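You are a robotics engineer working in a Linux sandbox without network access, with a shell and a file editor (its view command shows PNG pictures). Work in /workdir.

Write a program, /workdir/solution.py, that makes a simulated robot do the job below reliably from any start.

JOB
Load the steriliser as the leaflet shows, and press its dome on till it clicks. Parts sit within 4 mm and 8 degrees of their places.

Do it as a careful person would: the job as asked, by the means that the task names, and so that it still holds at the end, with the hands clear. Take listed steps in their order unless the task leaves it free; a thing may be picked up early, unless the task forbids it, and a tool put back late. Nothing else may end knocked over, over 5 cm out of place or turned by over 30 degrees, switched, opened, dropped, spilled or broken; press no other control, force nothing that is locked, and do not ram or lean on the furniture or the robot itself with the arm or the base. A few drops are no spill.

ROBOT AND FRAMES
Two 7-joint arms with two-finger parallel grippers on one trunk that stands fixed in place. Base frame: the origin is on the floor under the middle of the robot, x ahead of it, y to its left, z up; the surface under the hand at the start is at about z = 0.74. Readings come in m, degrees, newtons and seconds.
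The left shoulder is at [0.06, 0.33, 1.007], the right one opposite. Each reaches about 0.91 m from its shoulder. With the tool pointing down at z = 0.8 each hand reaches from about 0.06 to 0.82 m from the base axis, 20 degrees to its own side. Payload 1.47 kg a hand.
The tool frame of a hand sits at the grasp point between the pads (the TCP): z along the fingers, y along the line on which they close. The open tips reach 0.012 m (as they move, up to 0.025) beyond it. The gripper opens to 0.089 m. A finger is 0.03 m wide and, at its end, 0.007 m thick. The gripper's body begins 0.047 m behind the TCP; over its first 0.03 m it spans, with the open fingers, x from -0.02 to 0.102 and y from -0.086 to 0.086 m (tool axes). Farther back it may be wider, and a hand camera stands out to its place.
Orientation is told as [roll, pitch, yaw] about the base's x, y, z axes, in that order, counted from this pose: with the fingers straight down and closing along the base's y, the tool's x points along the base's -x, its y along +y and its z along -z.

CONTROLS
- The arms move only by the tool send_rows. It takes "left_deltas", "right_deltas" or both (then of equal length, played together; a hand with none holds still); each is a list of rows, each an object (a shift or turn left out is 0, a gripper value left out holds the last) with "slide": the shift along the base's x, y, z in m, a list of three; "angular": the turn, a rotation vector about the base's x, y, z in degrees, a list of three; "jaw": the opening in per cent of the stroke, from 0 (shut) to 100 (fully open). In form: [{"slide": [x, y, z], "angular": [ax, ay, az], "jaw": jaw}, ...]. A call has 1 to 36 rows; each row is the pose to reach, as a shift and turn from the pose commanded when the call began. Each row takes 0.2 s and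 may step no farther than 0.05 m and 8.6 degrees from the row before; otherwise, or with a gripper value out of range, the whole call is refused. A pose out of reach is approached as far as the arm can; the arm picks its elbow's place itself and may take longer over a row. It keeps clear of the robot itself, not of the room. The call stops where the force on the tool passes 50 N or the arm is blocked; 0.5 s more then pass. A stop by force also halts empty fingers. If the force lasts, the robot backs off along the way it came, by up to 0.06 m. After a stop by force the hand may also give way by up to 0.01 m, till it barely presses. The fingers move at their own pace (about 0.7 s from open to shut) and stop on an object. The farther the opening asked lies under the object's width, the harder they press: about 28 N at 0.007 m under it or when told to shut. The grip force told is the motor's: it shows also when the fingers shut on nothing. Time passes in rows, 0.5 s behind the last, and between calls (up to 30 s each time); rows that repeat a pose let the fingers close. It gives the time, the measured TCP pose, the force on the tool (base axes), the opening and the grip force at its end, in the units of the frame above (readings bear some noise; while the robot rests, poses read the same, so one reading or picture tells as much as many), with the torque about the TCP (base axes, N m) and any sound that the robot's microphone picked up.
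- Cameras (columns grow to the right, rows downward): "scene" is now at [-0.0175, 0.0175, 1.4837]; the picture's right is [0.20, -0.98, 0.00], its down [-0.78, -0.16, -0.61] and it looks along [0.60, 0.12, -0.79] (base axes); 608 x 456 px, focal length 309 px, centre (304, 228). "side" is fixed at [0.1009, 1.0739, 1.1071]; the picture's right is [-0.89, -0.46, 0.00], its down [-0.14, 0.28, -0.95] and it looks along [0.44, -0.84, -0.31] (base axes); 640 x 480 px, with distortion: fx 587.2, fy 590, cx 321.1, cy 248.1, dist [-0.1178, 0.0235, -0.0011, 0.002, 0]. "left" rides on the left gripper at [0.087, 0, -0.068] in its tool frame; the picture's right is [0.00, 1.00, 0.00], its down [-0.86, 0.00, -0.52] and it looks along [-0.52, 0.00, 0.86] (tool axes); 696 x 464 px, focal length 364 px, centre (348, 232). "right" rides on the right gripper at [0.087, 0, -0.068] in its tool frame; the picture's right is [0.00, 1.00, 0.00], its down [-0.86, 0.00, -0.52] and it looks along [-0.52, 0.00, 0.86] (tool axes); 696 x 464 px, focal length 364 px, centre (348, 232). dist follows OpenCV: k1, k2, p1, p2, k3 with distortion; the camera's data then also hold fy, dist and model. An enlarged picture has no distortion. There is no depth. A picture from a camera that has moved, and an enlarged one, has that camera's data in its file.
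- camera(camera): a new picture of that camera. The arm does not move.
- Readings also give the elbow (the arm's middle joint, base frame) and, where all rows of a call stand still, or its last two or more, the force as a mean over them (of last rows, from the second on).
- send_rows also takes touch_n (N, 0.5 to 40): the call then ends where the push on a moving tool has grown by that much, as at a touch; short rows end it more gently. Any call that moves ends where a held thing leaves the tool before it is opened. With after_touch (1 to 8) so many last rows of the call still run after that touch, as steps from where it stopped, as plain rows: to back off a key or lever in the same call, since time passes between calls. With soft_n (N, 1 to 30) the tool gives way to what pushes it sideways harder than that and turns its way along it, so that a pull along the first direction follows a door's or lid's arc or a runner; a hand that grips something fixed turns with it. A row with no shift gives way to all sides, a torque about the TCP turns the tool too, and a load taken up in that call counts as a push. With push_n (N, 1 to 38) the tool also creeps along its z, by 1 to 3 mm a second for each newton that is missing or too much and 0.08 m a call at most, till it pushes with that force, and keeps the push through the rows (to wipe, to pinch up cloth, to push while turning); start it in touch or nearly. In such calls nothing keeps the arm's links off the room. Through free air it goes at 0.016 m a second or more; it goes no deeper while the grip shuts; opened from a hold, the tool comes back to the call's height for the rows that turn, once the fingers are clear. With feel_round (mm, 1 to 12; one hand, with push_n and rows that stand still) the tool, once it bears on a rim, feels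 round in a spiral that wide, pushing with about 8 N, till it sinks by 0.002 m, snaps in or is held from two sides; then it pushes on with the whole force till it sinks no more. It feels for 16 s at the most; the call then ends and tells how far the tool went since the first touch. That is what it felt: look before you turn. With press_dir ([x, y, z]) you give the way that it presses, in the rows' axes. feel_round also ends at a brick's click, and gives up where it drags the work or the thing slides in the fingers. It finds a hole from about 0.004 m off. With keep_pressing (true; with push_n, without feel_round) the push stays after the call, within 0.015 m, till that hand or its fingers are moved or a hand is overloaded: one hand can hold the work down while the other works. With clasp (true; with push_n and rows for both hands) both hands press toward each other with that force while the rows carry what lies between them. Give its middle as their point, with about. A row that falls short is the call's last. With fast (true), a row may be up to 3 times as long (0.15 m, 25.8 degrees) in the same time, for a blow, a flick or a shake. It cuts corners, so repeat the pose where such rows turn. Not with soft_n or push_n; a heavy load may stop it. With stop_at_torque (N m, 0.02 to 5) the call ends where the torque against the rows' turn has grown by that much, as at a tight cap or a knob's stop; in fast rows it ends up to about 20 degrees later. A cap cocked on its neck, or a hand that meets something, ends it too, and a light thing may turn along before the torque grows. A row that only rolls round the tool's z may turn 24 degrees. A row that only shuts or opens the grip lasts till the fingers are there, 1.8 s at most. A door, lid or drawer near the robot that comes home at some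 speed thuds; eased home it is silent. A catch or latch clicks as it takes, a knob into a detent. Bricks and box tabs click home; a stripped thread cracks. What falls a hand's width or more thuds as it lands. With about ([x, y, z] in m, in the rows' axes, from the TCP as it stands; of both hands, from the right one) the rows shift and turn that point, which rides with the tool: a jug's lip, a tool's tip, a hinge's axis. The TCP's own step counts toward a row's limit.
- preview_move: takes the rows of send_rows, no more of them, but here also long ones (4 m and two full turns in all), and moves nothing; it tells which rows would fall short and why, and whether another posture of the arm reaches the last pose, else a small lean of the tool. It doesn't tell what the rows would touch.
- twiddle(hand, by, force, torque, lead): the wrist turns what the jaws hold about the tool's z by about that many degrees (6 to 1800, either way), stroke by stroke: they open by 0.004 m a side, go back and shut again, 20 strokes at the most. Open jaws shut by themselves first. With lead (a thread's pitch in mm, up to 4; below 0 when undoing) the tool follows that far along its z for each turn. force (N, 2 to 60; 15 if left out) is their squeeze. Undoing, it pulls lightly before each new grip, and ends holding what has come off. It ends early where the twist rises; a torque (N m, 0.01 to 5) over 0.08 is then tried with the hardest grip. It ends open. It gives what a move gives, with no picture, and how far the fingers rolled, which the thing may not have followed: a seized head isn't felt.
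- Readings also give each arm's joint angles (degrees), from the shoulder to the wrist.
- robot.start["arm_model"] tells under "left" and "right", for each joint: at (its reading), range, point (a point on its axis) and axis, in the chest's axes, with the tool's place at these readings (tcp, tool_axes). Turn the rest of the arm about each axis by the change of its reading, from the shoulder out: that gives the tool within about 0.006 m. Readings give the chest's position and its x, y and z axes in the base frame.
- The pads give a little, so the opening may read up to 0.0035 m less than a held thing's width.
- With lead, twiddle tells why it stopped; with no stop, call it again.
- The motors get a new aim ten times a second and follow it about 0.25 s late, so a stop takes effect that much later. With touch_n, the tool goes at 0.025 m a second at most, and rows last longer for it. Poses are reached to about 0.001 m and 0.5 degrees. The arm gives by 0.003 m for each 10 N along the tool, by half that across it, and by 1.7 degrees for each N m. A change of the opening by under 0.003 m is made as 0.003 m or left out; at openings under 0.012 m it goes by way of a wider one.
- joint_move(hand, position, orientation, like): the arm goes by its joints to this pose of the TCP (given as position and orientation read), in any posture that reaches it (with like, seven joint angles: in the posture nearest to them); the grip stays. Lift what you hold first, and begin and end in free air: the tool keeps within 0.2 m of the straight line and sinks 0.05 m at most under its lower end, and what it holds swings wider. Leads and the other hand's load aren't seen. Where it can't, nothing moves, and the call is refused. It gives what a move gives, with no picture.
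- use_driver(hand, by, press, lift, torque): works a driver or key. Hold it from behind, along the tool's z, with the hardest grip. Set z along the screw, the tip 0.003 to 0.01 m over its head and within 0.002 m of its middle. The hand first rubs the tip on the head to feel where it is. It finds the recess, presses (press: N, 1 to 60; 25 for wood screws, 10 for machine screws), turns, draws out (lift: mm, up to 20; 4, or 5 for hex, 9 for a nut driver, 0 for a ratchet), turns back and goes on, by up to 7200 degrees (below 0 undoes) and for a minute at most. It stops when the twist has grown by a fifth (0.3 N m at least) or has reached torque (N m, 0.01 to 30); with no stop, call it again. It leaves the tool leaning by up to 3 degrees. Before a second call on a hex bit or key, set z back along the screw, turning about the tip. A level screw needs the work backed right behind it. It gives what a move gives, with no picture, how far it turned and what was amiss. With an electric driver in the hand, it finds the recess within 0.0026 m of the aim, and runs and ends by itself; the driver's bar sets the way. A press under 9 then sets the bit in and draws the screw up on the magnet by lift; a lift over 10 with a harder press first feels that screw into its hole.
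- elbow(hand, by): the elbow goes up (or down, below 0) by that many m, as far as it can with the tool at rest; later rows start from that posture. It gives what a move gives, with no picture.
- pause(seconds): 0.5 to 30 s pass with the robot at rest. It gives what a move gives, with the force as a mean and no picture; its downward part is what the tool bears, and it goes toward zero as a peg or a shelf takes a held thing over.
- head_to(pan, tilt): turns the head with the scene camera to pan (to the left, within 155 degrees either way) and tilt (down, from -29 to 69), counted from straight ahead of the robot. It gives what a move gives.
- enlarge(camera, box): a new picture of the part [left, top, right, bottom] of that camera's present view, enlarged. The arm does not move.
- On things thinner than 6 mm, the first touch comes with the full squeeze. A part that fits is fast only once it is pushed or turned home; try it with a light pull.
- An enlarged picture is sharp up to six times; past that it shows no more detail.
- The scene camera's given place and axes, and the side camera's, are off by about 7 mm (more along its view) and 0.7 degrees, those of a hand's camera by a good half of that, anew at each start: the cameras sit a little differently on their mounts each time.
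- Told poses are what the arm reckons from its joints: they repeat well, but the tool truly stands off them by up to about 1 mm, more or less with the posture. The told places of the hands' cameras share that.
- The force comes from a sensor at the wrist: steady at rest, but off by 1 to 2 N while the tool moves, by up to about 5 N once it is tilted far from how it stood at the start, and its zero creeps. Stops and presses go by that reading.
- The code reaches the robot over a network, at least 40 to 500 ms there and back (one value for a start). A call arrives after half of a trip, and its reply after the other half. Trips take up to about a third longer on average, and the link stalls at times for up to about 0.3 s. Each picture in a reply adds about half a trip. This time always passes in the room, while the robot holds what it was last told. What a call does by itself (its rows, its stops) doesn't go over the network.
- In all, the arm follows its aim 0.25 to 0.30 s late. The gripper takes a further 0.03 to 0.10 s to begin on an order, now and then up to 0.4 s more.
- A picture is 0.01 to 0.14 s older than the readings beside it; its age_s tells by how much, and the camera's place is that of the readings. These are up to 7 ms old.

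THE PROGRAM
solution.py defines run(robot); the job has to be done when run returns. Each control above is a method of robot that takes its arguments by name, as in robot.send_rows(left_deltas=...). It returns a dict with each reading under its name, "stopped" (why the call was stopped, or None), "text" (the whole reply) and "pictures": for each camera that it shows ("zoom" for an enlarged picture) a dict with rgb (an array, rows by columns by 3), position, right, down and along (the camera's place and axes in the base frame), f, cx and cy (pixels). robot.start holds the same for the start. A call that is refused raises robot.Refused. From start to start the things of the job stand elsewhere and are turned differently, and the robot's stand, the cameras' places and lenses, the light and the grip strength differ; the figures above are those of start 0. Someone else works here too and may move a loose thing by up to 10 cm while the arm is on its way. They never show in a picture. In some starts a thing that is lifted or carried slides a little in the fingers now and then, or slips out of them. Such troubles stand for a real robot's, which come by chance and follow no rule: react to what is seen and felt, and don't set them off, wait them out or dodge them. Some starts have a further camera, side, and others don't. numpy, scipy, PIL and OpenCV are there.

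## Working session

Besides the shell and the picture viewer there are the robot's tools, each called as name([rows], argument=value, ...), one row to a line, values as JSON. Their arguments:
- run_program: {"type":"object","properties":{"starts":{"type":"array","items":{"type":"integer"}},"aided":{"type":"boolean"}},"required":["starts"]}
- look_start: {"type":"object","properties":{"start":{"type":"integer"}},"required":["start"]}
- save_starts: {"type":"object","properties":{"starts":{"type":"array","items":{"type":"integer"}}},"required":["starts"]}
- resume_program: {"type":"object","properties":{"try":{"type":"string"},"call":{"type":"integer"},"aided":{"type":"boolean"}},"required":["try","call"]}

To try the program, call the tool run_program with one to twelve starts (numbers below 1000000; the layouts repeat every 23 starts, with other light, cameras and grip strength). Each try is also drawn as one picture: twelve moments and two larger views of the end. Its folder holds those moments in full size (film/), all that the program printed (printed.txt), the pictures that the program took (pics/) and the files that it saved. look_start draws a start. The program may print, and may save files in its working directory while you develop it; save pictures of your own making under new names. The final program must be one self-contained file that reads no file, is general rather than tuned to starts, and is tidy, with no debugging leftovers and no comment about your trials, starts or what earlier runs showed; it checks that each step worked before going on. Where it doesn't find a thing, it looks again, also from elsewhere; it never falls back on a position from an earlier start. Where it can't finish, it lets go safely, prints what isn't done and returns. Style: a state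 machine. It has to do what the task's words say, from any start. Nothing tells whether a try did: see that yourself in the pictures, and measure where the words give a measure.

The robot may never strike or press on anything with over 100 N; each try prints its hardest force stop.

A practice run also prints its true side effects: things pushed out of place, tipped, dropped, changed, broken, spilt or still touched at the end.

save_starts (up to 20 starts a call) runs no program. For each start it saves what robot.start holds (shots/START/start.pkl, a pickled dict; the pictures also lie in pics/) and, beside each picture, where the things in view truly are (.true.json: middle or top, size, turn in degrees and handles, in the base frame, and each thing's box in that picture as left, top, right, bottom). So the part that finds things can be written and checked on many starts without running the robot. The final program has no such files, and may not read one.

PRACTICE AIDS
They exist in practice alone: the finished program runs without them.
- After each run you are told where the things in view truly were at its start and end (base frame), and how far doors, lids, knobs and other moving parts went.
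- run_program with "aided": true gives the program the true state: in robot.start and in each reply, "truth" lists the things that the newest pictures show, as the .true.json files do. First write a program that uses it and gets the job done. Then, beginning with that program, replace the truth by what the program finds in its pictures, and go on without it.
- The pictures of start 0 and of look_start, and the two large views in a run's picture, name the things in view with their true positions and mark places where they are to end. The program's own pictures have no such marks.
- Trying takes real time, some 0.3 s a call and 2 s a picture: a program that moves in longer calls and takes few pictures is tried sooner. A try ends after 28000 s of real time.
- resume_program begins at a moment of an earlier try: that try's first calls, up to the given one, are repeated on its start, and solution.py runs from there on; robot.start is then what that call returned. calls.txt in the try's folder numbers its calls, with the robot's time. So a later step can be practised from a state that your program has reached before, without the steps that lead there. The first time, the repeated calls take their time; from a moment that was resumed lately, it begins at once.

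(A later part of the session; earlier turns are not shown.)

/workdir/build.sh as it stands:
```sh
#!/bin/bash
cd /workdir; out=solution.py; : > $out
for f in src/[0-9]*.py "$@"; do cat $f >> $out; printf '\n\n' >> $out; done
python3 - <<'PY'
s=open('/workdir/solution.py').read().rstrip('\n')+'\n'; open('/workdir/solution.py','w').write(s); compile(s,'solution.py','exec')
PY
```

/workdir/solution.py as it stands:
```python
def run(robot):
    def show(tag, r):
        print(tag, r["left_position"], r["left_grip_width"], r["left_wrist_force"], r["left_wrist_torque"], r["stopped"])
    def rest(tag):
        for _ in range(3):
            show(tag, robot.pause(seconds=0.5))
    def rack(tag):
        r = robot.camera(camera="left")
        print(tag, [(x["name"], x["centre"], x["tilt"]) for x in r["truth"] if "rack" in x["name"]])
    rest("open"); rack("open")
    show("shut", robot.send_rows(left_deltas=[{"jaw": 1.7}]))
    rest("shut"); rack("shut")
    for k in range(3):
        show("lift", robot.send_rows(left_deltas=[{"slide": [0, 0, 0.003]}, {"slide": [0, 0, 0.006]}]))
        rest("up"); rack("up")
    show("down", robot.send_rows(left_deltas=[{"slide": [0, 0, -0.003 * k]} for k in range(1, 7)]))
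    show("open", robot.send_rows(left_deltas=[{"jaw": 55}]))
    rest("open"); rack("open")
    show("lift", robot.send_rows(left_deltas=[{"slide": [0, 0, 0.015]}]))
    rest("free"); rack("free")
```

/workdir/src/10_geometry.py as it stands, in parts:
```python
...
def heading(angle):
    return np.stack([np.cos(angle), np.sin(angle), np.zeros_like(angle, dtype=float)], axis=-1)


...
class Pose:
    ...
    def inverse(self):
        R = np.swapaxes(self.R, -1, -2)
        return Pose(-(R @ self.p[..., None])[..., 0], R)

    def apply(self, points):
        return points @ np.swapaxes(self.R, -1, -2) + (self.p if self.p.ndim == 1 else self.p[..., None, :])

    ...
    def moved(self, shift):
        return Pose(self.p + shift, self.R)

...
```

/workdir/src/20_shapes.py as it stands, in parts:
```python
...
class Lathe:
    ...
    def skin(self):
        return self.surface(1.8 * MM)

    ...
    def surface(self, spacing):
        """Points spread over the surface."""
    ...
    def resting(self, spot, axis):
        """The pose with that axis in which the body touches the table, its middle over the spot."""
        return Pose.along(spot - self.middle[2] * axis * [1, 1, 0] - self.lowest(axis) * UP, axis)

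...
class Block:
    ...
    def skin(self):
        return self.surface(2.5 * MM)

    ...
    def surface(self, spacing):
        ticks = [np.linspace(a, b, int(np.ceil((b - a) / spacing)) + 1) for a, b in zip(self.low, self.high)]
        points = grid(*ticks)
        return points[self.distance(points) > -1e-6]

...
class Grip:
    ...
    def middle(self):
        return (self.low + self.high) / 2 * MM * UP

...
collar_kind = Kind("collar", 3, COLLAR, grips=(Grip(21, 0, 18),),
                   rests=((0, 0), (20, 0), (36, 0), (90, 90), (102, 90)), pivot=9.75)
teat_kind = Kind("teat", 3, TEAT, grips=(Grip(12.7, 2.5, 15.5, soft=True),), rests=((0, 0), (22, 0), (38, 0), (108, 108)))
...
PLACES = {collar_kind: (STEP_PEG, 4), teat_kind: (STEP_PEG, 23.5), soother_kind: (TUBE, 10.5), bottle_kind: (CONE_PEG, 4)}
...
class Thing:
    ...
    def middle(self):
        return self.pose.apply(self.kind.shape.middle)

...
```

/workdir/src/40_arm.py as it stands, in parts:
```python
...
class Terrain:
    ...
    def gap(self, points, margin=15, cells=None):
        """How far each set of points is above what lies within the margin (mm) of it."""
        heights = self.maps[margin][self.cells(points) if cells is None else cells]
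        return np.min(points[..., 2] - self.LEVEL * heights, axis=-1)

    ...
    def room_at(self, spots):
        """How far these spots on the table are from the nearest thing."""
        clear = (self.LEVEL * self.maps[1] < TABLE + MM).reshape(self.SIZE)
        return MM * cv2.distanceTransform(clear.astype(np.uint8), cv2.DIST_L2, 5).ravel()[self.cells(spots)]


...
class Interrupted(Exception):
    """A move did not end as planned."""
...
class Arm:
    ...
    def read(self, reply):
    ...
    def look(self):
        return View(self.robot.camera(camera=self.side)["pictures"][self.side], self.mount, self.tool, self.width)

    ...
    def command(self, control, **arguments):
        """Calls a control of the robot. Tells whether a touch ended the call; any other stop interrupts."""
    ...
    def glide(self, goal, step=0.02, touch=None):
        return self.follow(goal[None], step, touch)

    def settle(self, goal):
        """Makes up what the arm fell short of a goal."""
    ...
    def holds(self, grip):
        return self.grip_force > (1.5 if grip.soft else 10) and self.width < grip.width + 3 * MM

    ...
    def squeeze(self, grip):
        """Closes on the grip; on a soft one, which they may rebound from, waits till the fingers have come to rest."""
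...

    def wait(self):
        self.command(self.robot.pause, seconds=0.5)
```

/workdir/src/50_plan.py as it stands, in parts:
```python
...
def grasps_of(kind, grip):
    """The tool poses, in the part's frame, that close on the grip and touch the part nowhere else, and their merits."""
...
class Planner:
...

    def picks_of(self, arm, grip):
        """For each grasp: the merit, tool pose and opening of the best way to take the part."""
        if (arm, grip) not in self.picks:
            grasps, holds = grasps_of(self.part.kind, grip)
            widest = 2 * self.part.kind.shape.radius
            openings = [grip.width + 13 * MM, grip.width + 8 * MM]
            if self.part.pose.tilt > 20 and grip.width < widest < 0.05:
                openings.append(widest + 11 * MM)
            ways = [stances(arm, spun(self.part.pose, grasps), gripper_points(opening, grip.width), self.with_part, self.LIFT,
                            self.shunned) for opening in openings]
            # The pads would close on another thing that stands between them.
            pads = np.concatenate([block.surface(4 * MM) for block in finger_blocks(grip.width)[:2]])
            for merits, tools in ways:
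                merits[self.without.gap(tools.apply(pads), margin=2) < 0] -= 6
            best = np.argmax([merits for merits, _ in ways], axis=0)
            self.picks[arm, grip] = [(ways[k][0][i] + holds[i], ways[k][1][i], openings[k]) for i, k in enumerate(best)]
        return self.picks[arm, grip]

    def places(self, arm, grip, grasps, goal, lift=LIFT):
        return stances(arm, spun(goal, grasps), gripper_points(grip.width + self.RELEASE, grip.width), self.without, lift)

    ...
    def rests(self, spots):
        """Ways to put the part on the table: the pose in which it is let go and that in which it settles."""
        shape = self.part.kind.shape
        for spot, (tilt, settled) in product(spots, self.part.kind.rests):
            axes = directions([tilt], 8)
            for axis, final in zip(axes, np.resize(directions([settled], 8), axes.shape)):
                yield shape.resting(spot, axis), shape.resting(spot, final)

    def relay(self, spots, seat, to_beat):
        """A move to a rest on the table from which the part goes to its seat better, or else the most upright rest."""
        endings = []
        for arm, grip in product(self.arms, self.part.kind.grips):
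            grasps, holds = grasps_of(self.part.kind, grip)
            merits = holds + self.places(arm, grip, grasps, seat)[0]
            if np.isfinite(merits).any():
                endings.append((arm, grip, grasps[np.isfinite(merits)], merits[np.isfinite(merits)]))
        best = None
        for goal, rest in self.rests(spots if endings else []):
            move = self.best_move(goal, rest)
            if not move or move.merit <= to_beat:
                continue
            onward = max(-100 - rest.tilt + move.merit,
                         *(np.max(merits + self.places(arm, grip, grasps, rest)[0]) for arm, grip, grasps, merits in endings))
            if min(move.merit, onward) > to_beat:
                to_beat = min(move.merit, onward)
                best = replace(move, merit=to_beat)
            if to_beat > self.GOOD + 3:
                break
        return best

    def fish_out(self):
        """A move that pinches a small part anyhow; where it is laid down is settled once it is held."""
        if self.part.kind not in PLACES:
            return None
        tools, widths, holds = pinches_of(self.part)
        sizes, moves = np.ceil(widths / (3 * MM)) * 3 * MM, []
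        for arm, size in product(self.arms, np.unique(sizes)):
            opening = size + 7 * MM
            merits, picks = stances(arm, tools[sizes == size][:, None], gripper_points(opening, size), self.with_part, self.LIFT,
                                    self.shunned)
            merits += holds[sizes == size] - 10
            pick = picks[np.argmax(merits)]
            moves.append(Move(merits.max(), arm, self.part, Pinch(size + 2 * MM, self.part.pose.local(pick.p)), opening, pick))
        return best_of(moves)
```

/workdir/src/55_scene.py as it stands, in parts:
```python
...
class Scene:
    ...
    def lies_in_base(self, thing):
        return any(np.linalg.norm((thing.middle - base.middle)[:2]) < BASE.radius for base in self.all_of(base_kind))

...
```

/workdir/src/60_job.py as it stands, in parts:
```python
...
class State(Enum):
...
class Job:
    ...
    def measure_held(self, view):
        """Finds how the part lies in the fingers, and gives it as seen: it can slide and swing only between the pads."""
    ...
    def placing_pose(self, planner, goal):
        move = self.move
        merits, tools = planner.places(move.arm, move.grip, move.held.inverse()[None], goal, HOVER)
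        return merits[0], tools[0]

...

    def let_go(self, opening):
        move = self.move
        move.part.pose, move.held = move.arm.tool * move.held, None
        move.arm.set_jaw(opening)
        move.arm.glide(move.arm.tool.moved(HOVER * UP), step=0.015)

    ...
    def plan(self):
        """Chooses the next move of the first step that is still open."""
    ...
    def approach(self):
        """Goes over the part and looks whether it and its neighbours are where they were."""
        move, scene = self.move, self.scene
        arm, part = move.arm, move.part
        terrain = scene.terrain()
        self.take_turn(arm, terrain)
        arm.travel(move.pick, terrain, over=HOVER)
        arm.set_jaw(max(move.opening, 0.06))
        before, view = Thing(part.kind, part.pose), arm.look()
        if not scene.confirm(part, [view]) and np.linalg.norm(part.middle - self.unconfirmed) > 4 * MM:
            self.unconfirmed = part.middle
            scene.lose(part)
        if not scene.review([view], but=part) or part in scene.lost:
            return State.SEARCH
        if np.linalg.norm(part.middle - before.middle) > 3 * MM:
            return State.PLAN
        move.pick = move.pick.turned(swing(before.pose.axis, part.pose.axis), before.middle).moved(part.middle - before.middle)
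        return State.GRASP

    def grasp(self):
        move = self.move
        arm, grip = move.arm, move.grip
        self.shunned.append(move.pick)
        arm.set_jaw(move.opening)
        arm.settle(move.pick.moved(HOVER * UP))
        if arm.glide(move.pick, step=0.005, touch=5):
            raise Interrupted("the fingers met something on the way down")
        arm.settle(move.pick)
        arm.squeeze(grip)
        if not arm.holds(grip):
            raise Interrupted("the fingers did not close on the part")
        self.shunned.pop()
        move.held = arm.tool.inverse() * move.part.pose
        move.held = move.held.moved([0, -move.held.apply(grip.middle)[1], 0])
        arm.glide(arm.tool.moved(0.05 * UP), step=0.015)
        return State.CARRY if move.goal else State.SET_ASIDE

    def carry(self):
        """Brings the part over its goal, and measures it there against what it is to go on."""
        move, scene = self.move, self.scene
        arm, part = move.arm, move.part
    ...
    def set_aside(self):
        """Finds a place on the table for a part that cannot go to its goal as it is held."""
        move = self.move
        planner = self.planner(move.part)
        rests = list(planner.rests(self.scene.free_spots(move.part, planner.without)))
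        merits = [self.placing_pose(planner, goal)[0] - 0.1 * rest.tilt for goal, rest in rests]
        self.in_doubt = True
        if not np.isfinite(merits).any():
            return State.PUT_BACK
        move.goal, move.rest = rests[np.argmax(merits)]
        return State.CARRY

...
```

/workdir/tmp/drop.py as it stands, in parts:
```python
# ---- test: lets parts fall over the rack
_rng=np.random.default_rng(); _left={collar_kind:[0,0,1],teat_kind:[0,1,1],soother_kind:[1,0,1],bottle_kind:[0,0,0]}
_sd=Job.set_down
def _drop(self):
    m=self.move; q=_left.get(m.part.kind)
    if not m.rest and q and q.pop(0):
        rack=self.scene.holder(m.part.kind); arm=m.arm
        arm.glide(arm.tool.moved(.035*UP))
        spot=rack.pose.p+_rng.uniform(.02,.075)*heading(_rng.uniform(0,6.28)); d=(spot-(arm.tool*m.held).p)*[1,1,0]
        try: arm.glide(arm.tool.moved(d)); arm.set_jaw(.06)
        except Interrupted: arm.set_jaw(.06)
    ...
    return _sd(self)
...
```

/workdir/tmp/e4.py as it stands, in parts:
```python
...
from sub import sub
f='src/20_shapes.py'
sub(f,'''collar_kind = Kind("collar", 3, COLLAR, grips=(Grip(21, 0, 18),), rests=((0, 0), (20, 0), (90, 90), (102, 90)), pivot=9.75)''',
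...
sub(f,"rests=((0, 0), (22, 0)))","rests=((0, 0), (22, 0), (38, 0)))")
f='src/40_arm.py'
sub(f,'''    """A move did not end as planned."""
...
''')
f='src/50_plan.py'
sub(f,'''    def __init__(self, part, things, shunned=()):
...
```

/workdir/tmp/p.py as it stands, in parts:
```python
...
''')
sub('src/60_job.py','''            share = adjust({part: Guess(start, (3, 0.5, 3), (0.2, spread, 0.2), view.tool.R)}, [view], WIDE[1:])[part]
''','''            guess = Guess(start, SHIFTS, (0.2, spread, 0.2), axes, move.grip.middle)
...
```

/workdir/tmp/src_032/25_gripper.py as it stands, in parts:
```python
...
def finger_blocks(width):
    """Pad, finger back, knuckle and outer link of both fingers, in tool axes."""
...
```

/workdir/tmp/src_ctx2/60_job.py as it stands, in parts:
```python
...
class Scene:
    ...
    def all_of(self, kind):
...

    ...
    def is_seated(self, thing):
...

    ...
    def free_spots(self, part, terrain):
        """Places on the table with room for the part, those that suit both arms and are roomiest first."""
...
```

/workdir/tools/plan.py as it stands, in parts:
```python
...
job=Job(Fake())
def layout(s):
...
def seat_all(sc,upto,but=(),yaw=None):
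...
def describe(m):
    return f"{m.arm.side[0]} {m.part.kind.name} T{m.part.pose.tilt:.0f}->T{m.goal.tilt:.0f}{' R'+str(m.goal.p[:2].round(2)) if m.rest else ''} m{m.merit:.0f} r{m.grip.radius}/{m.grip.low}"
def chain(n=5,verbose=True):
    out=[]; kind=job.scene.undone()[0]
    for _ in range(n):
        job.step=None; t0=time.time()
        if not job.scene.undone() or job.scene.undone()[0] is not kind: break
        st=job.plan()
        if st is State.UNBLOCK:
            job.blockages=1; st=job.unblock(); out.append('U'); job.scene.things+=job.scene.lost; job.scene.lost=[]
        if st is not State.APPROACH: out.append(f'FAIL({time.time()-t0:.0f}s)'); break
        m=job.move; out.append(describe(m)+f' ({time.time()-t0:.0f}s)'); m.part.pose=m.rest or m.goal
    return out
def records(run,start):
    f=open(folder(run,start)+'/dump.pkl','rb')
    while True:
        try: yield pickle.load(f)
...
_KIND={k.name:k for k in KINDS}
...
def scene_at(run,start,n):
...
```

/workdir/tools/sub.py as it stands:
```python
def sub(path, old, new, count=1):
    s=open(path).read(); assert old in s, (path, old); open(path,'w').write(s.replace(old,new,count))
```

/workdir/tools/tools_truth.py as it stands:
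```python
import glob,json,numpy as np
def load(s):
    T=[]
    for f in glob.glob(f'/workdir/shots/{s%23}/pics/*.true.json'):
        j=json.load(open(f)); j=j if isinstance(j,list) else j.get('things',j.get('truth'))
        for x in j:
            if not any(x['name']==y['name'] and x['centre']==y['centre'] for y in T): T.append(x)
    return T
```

resume_program(try="033_start212", call=227, aided=true)

```text
start 212: the program ran to its end; ended at 436 s after 35 calls; force stops 0; side effects: none; picture: runs/034_start212/film.png
truly, at the start (base frame, m): steriliser base middle [0.679, 0.174, 0.761], turned -96.0 degrees; peg rack middle [0.702, 0.575, 0.779], turned -84.0 degrees; upturned bottle middle [0.498, 0.527, 0.806], turned -93.0 degrees; bottle collar middle [0.501, 0.117, 0.75], turned -84.0 degrees; latex teat middle [0.453, -0.25, 0.759], turned 83.0 degrees; upturned bottle middle [0.41, 0.554, 0.796], turned 2.0 degrees; bottle collar middle [0.45, 0.05, 0.75], turned -89.0 degrees; latex teat middle [0.461, -0.159, 0.759], turned 114.0 degrees; upturned bottle middle [0.647, 0.389, 0.796], turned 26.0 degrees; bottle collar middle [0.559, -0.148, 0.75], turned -87.0 degrees; latex teat middle [0.547, -0.025, 0.759], turned 162.0 degrees; soother middle [0.482, 0.635, 0.763], turned -7.0 degrees; soother middle [0.421, 0.221, 0.763], turned -38.0 degrees; steriliser dome middle [0.741, -0.145, 0.819], turned 109.0 degrees; draining board middle [0.491, 0.367, 0.76], turned -93.0 degrees
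truly, at the end (base frame, m): steriliser base middle [0.68, 0.174, 0.761], turned -96.0 degrees; peg rack middle [0.683, 0.176, 0.802], turned -112.0 degrees; upturned bottle middle [0.498, 0.527, 0.806], turned -93.0 degrees; bottle collar middle [0.71, 0.113, 0.776], turned -170.0 degrees; latex teat middle [0.453, -0.25, 0.759], turned 83.0 degrees; upturned bottle middle [0.41, 0.554, 0.796], turned 2.0 degrees; bottle collar middle [0.619, 0.206, 0.774], turned -179.0 degrees; latex teat middle [0.62, 0.175, 0.774], turned 41.0 degrees; upturned bottle middle [0.647, 0.389, 0.796], turned 26.0 degrees; bottle collar middle [0.749, 0.204, 0.783], turned -21.0 degrees; latex teat middle [0.747, 0.204, 0.812], turned -144.0 degrees; soother middle [0.482, 0.635, 0.763], turned -7.0 degrees; soother middle [0.421, 0.221, 0.763], turned -38.0 degrees; steriliser dome middle [0.741, -0.145, 0.819], turned 109.0 degrees; draining board middle [0.491, 0.367, 0.76], turned -93.0 degrees; leaflet middle [0.937, 0.262, 0.873], turned -89.0 degrees
1681, 0.7969] 0.0487 [-0.4, 0.6, 0.2] [-0.09, -0.05, -0.02] None
open [0.6119, 0.1681, 0.7968] 0.0487 [-0.5, 0.8, 0.2] [-0.11, -0.05, -0.02] None
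open [0.6119, 0.1681, 0.7968] 0.0487 [-0.5, 0.6, 0.2] [-0.09, -0.05, -0.01] None
open [('peg rack', [0.68, 0.174, 0.797], 0)]
shut [0.6122, 0.1675, 0.801] 0.0265 [-2.7, 0.9, 7.1] [-0.04, 0.1, -0.09] None
shut [0.6122, 0.1675, 0.8012] 0.0265 [-3.1, 1.1, 7.6] [-0.1, 0.0, -0.08] None
shut [0.6122, 0.1675, 0.8014] 0.026 [-2.7, 0.9, 7.7] [0.01, 0.1, -0.12] None
shut [0.6122, 0.1674, 0.8015] 0.026 [-2.6, 0.7, 7.7] [0.11, 0.17, -0.22] None
shut [('peg rack', [0.681, 0.174, 0.797], 0)]
lift [0.6123, 0.1672, 0.8025] 0.026 [-2.7, -0.2, -1.6] [-0.07, 0.2, 0.01] None
up [0.6122, 0.1681, 0.8029] 0.026 [-2.7, -0.5, -1.6] [-0.1, 0.24, -0.07] None
up [0.6122, 0.1681, 0.803] 0.026 [-2.7, -0.7, -1.6] [-0.06, 0.25, -0.05] None
up [0.6122, 0.1681, 0.803] 0.026 [-2.8, -0.6, -1.5] [-0.05, 0.25, -0.04] None
up [('peg rack', [0.681, 0.175, 0.798], 1)]
lift [0.6124, 0.1682, 0.8085] 0.026 [-2.1, 0.4, -2.5] [-0.14, 0.26, -0.01] None
up [0.6124, 0.1682, 0.8085] 0.026 [-2.1, 0.4, -2.4] [-0.1, 0.28, 0.0] None
up [0.6124, 0.1683, 0.8085] 0.0256 [-2.2, 0.6, -2.3] [-0.1, 0.26, 0.0] None
up [0.6124, 0.1683, 0.8085] 0.0256 [-2.3, 0.7, -2.2] [-0.1, 0.26, 0.0] None
up [('peg rack', [0.682, 0.175, 0.803], 2)]
lift [0.6132, 0.1684, 0.8156] 0.0256 [0.0, 0.9, -1.9] [-0.12, 0.15, -0.04] None
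up [0.6129, 0.1683, 0.8158] 0.0256 [0.1, 0.8, -1.9] [-0.12, 0.17, -0.04] None
up [0.613, 0.1683, 0.8158] 0.0256 [0.0, 0.7, -2.0] [-0.11, 0.16, -0.03] None
up [0.6129, 0.1683, 0.8158] 0.0256 [0.0, 0.7, -2.1] [-0.11, 0.14, -0.03] None
up [('peg rack', [0.682, 0.175, 0.81], 3)]
down [0.6156, 0.1676, 0.8036] 0.0248 [1.6, 0.2, 6.4] [0.13, 0.23, -0.04] None
open [0.6147, 0.1677, 0.8024] 0.0491 [-0.3, 0.8, 0.2] [-0.11, -0.01, -0.04] None
open [0.6148, 0.1676, 0.8026] 0.0491 [-0.2, 0.9, 0.3] [-0.12, -0.01, -0.04] None
open [0.6148, 0.1676, 0.8026] 0.0491 [-0.2, 0.8, 0.1] [-0.11, -0.01, -0.03] None
open [0.6148, 0.1676, 0.8026] 0.0491 [-0.1, 0.7, 0.1] [-0.09, 0.0, -0.03] None
open [('peg rack', [0.683, 0.176, 0.802], 5)]
lift [0.6122, 0.1683, 0.812] 0.0491 [0.0, 0.8, 0.3] [-0.1, 0.01, -0.03] None
free [0.6123, 0.1682, 0.8121] 0.0491 [-0.1, 0.7, 0.3] [-0.09, 0.0, -0.02] None
free [0.6123, 0.1682, 0.8121] 0.0491 [0.0, 0.9, 0.2] [-0.11, 0.0, -0.03] None
free [0.6123, 0.1682, 0.8121] 0.0491 [-0.1, 0.7, 0.2] [-0.08, -0.01, -0.02] None
free [('peg rack', [0.683, 0.176, 0.802], 5)]
```

```bash
cd /workdir && cp -r src tmp/src_033 && python3 - <<'E'
import sys; sys.path.insert(0,'tools')
from sub import sub
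sub('src/50_plan.py','''            # The pads would close on another thing that stands between them.
            pads = np.concatenate([block.surface(4 * MM) for block in finger_blocks(grip.width)[:2]])
            for merits, tools in ways:
                merits[self.without.gap(tools.apply(pads), margin=2) < 0] -= 6
''','''            for merits, tools in ways:
                merits -= 6 * self.catches_more(tools, grip.width)
''')
sub('src/50_plan.py','''    def picks_of(self, arm, grip):
''','''    def catches_more(self, tools, width):
        """At which tool poses the pads, closed to that width, would meet another thing."""
        pads = np.concatenate([block.surface(4 * MM) for block in finger_blocks(width)[:2]])
        return self.without.gap(tools.apply(pads), margin=2) < 0

    def picks_of(self, arm, grip):
''')
sub('src/50_plan.py','''            merits += holds[sizes == size] - 10
''','''            caught = sum(self.catches_more(picks, share * size) for share in (1, 0.7, 0.4))
            merits += holds[sizes == size] - 10 - 4 * caught
''')
sub('src/50_plan.py','''        """A move to a rest on the table from which the part goes to its seat better, or else the most upright rest."""''',
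'''        """A move to a rest from which the part goes to its seat better, or else to the most upright and handy rest."""''')
sub('src/50_plan.py','''            onward = max(-100 - rest.tilt + move.merit,
''','''            ways = self.places(move.arm, move.grip, grasps_of(self.part.kind, move.grip)[0], rest)[0]
            onward = max(-150 - rest.tilt + move.merit + 50 * np.isfinite(ways).mean(),
''')
sub('src/20_shapes.py','(90, 90), (102, 90)), pivot=9.75)','(90, 90), (102, 90), (180, 180)), pivot=9.75)')
sub('src/40_arm.py','''    def wait(self):
        self.command(self.robot.pause, seconds=0.5)
''','''    def wait(self):
        self.command(self.robot.pause, seconds=0.5)

    def weigh(self):
        self.wait()
        return -self.force[2]
''')
sub('src/60_job.py','''        arm.settle(move.pick)
        arm.squeeze(grip)
        if not arm.holds(grip):
            raise Interrupted("the fingers did not close on the part")
        self.shunned.pop()
        move.held = arm.tool.inverse() * move.part.pose
        move.held = move.held.moved([0, -move.held.apply(grip.middle)[1], 0])
        arm.glide(arm.tool.moved(0.05 * UP), step=0.015)
        return State.CARRY if move.goal else State.SET_ASIDE
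''','''        arm.settle(move.pick)
        unloaded = arm.weigh() if move.part.kind in PLACES and self.scene.lies_in_base(move.part) else None
        arm.squeeze(grip)
        if not arm.holds(grip):
            raise Interrupted("the fingers did not close on the part")
        held = arm.tool.inverse() * move.part.pose
        if unloaded is not None:
            self.ease_out(unloaded)
        self.shunned.pop()
        move.held = held.moved([0, -held.apply(grip.middle)[1], 0])
        arm.glide(arm.tool.moved(0.05 * UP), step=0.015)
        return State.CARRY
''')
sub('src/60_job.py','''    def let_go(self, opening):
''','''    def ease_out(self, unloaded):
        """Starts a part out of the steriliser little by little, weighing whether the rack comes up with it."""
        arm, gripped = self.move.arm, self.move.arm.tool
        for rise in np.array([3, 6, 9, 13, 17]) * MM:
            arm.glide(gripped.moved(rise * UP))
            if arm.weigh() > unloaded + 0.9:
                self.in_doubt = True
                arm.glide(gripped)
                raise Interrupted("the rack comes up with the part")

    def let_go(self, opening):
''')
sub('src/60_job.py','''        arm, part = move.arm, move.part
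        planner = self.planner(part)
        self.measure_held(arm.look())
''','''        if not move.goal:
            return State.SET_ASIDE
        arm, part = move.arm, move.part
        planner = self.planner(part)
        self.measure_held(arm.look())
''')
E
cat > tools/lying.py <<'E'
"""random rests of a part on the table; can a chain of moves seat it?"""
exec(open('/workdir/tools/plan.py').read())
def case(kind,rng):
    lay=int(rng.integers(20)); sc=layout(lay)
    part=sc.all_of(kind)[-1]
    seat_all(sc,kind,but=[part]); pl=job.planner(part)
    tilts={soother_kind:[59,129],collar_kind:[0,90,180],teat_kind:[108],bottle_kind:[90]}[kind]
    tilt=rng.choice(tilts)
    for _ in range(3000):
        spot=np.array([rng.uniform(.4,.82),rng.uniform(-.3,.55),TABLE])
        if cv2.pointPolygonTest(sc.table,tuple(map(float,spot[:2])),True)<0: continue
        axis=np.sin(tilt*DEGREE)*heading(rng.random()*6.283)+np.cos(tilt*DEGREE)*UP
        pose=kind.shape.resting(spot,axis); pts=pose.apply(kind.shape.skin[::3])
        if pl.without.room_at(pts).min()>.001: part.pose=pose; return lay,sc,part
if __name__=='__main__':
    rng=np.random.default_rng(int(sys.argv[2])); kind=_KIND[sys.argv[1]]; ok=0; n=int(sys.argv[3]); ls=[]
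    for i in range(n):
        lay,sc,part=case(kind,rng); job.in_doubt=False; job.shunned=[]; job.blockages=0; at0=part.middle.round(2); ax=part.pose.axis.round(1)
        out=chain(6); good=sc.is_seated(part); ok+=good; ls.append(len(out))
        if not good: print(i,lay,at0,ax,' | '.join(out)[:300])
    print(kind.name,ok,'of',n,ls)
E
nproc; sed -i 's/r{m.grip.radius}\/{m.grip.low}/w{m.grip.width*1000:.0f}/' tools/plan.py
(for k in teat collar soother bottle; do timeout 550 python3 tools/lying.py $k 1 25 > tmp/ly_$k.txt 2>&1 & done; wait); tail -n 12 tmp/ly_*.txt
```

```text
2
==> tmp/ly_bottle.txt <==
bottle 25 of 25 [1, 2, 1, 1, 1, 2, 2, 1, 2, 1, 1, 1, 1, 1, 1, 2, 2, 1, 2, 2, 1, 1, 1, 2, 1]

==> tmp/ly_collar.txt <==
Traceback (most recent call last):
  File "/workdir/tools/lying.py", line 19, in <module>
    out=chain(6); good=sc.is_seated(part); ok+=good; ls.append(len(out))
  File "<string>", line 35, in chain
  File "<string>", line 25, in describe
AttributeError: 'NoneType' object has no attribute 'tilt'

==> tmp/ly_soother.txt <==
soother 25 of 25 [2, 3, 1, 1, 2, 1, 2, 2, 2, 1, 1, 2, 2, 2, 1, 1, 1, 1, 1, 2, 1, 2, 2, 1, 2]

==> tmp/ly_teat.txt <==
Traceback (most recent call last):
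  File "/workdir/tools/lying.py", line 19, in <module>
    out=chain(6); good=sc.is_seated(part); ok+=good; ls.append(len(out))
  File "<string>", line 35, in chain
  File "<string>", line 25, in describe
AttributeError: 'NoneType' object has no attribute 'tilt'
```

```bash
cd /workdir && python3 - <<'E'
import sys; sys.path.insert(0,'tools')
from sub import sub
sub('tools/plan.py','''        m=job.move; out.append(''','''        m=job.move
        if not m.goal:
            m.held=m.pick.inverse()*m.part.pose; st=job.set_aside(); job.in_doubt=False; m.held=None; out.append('PINCH')
            if st is not State.CARRY: out.append('NOREST'); break
        out.append(''')
E
(for k in teat collar; do timeout 550 python3 tools/lying.py $k 1 40 > tmp/ly_$k.txt 2>&1 & done; wait); tail -n 12 tmp/ly_{teat,collar}.txt
cat > tmp/t1.py <<'E'
exec(open('/workdir/tools/plan.py').read())
sc=scene_at(33,220,431); job.in_doubt=False
print(chain(5))
E
python3 tmp/t1.py
```

```text
==> tmp/ly_teat.txt <==
23 2 [0.81 0.25 0.75] [ 0.9 -0.3 -0.3] U | PINCH | l teat T108->T108 R[0.75 0.38] m-18 w38 (2s) | U | PINCH | l teat T108->T108 R[0.75 0.38] m-18 w38 (2s) | U | PINCH | l teat T108->T108 R[0.75 0.38] m-18 w38 (2s) | U | PINCH | l teat T108->T108 R[0.75 0.38] m-18 w38 (2s) | U | PINCH | l teat T108->T108 R[0.75 0.38] m-18 w38 (2s) | U | P
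teat 39 of 40 [3, 4, 2, 4, 5, 2, 2, 2, 4, 2, 2, 2, 2, 2, 2, 2, 4, 2, 2, 5, 2, 2, 4, 18, 2, 2, 4, 2, 4, 2, 5, 8, 2, 2, 2, 2, 2, 2, 2, 2]

==> tmp/ly_collar.txt <==
collar 40 of 40 [2, 2, 1, 1, 1, 2, 2, 2, 1, 2, 1, 2, 2, 1, 2, 2, 1, 2, 1, 2, 1, 1, 2, 2, 5, 2, 1, 1, 1, 1, 1, 1, 2, 2, 1, 1, 2, 2, 1, 1]
['l teat T109->T108 R[ 0.54 -0.04] m-264 w25 (1s)', 'r teat T108->T38 R[ 0.52 -0.03] m-14 w25 (1s)', 'l teat T0->T0 m-8 w25 (1s)']
```

```bash
cd /workdir && python3 - <<'E'
import sys; sys.path.insert(0,'tools')
from sub import sub
sub('src/50_plan.py','''            ways = self.places(move.arm, move.grip, grasps_of(self.part.kind, move.grip)[0], rest)[0]
            onward = max(-150 - rest.tilt + move.merit + 50 * np.isfinite(ways).mean(),
                         *(np.max(merits + self.places(arm, grip, grasps, rest)[0]) for arm, grip, grasps, merits in endings))
''','''            onward = max(np.max(merits + self.places(arm, grip, grasps, rest)[0]) for arm, grip, grasps, merits in endings)
            if not np.isfinite(onward) and to_beat < -100:
                onward = move.merit + self.handiness(rest) - 150
''')
sub('src/50_plan.py','''or else to the most upright and handy rest."""''','''or else to the handiest rest."""''')
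sub('src/50_plan.py','''    def relay(self, spots, seat, to_beat):
''','''    def handiness(self, rest):
        """A merit for a rest: the more upright, and the more ways there are to take the part from it, the better."""
        kind = self.part.kind
        ways = [self.places(arm, grip, grasps_of(kind, grip)[0], rest)[0] for arm, grip in product(self.arms, kind.grips)]
        return 25 * np.sqrt(max(np.isfinite(merits).mean() for merits in ways)) - 0.2 * rest.tilt

    def relay(self, spots, seat, to_beat):
''')
sub('src/60_job.py','''        rests = list(planner.rests(self.scene.free_spots(move.part, planner.without)))
        merits = [self.placing_pose(planner, goal)[0] - 0.1 * rest.tilt for goal, rest in rests]
        self.in_doubt = True
        if not np.isfinite(merits).any():
            return State.PUT_BACK
        move.goal, move.rest = rests[np.argmax(merits)]
''','''        spots = self.scene.free_spots(move.part, planner.without)
        options = [(merit + planner.handiness(rest), goal, rest) for goal, rest in planner.rests(spots)
                   if np.isfinite(merit := self.placing_pose(planner, goal)[0])]
        self.in_doubt = True
        if not options:
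            return State.PUT_BACK
        _, move.goal, move.rest = max(options, key=lambda option: option[0])
''')
E
(for k in teat collar; do timeout 550 python3 tools/lying.py $k 1 40 > tmp/ly_$k.txt 2>&1 & done; wait); tail -n 12 tmp/ly_{teat,collar}.txt;python3 tmp/t1.py
```

```text
==> tmp/ly_teat.txt <==
teat 40 of 40 [3, 4, 2, 4, 5, 2, 2, 2, 4, 2, 2, 2, 2, 2, 2, 2, 4, 2, 2, 5, 2, 2, 4, 5, 2, 2, 4, 2, 4, 2, 5, 7, 2, 2, 2, 2, 2, 2, 2, 2]

==> tmp/ly_collar.txt <==
collar 40 of 40 [2, 2, 1, 1, 1, 2, 2, 2, 1, 2, 1, 2, 2, 1, 2, 2, 1, 2, 1, 2, 1, 1, 2, 2, 4, 2, 1, 1, 1, 1, 1, 1, 2, 2, 1, 1, 2, 2, 1, 1]
['l teat T109->T108 R[ 0.5 -0.1] m-174 w25 (1s)', 'r teat T108->T38 R[ 0.52 -0.03] m-14 w25 (1s)', 'l teat T0->T0 m-8 w25 (1s)']
```

```bash
cd /workdir && ./build.sh tmp/dev.py tmp/drop.py && awk 'length>130{print FILENAME": "FNR}' src/*.py
```

```text
(no output)
```

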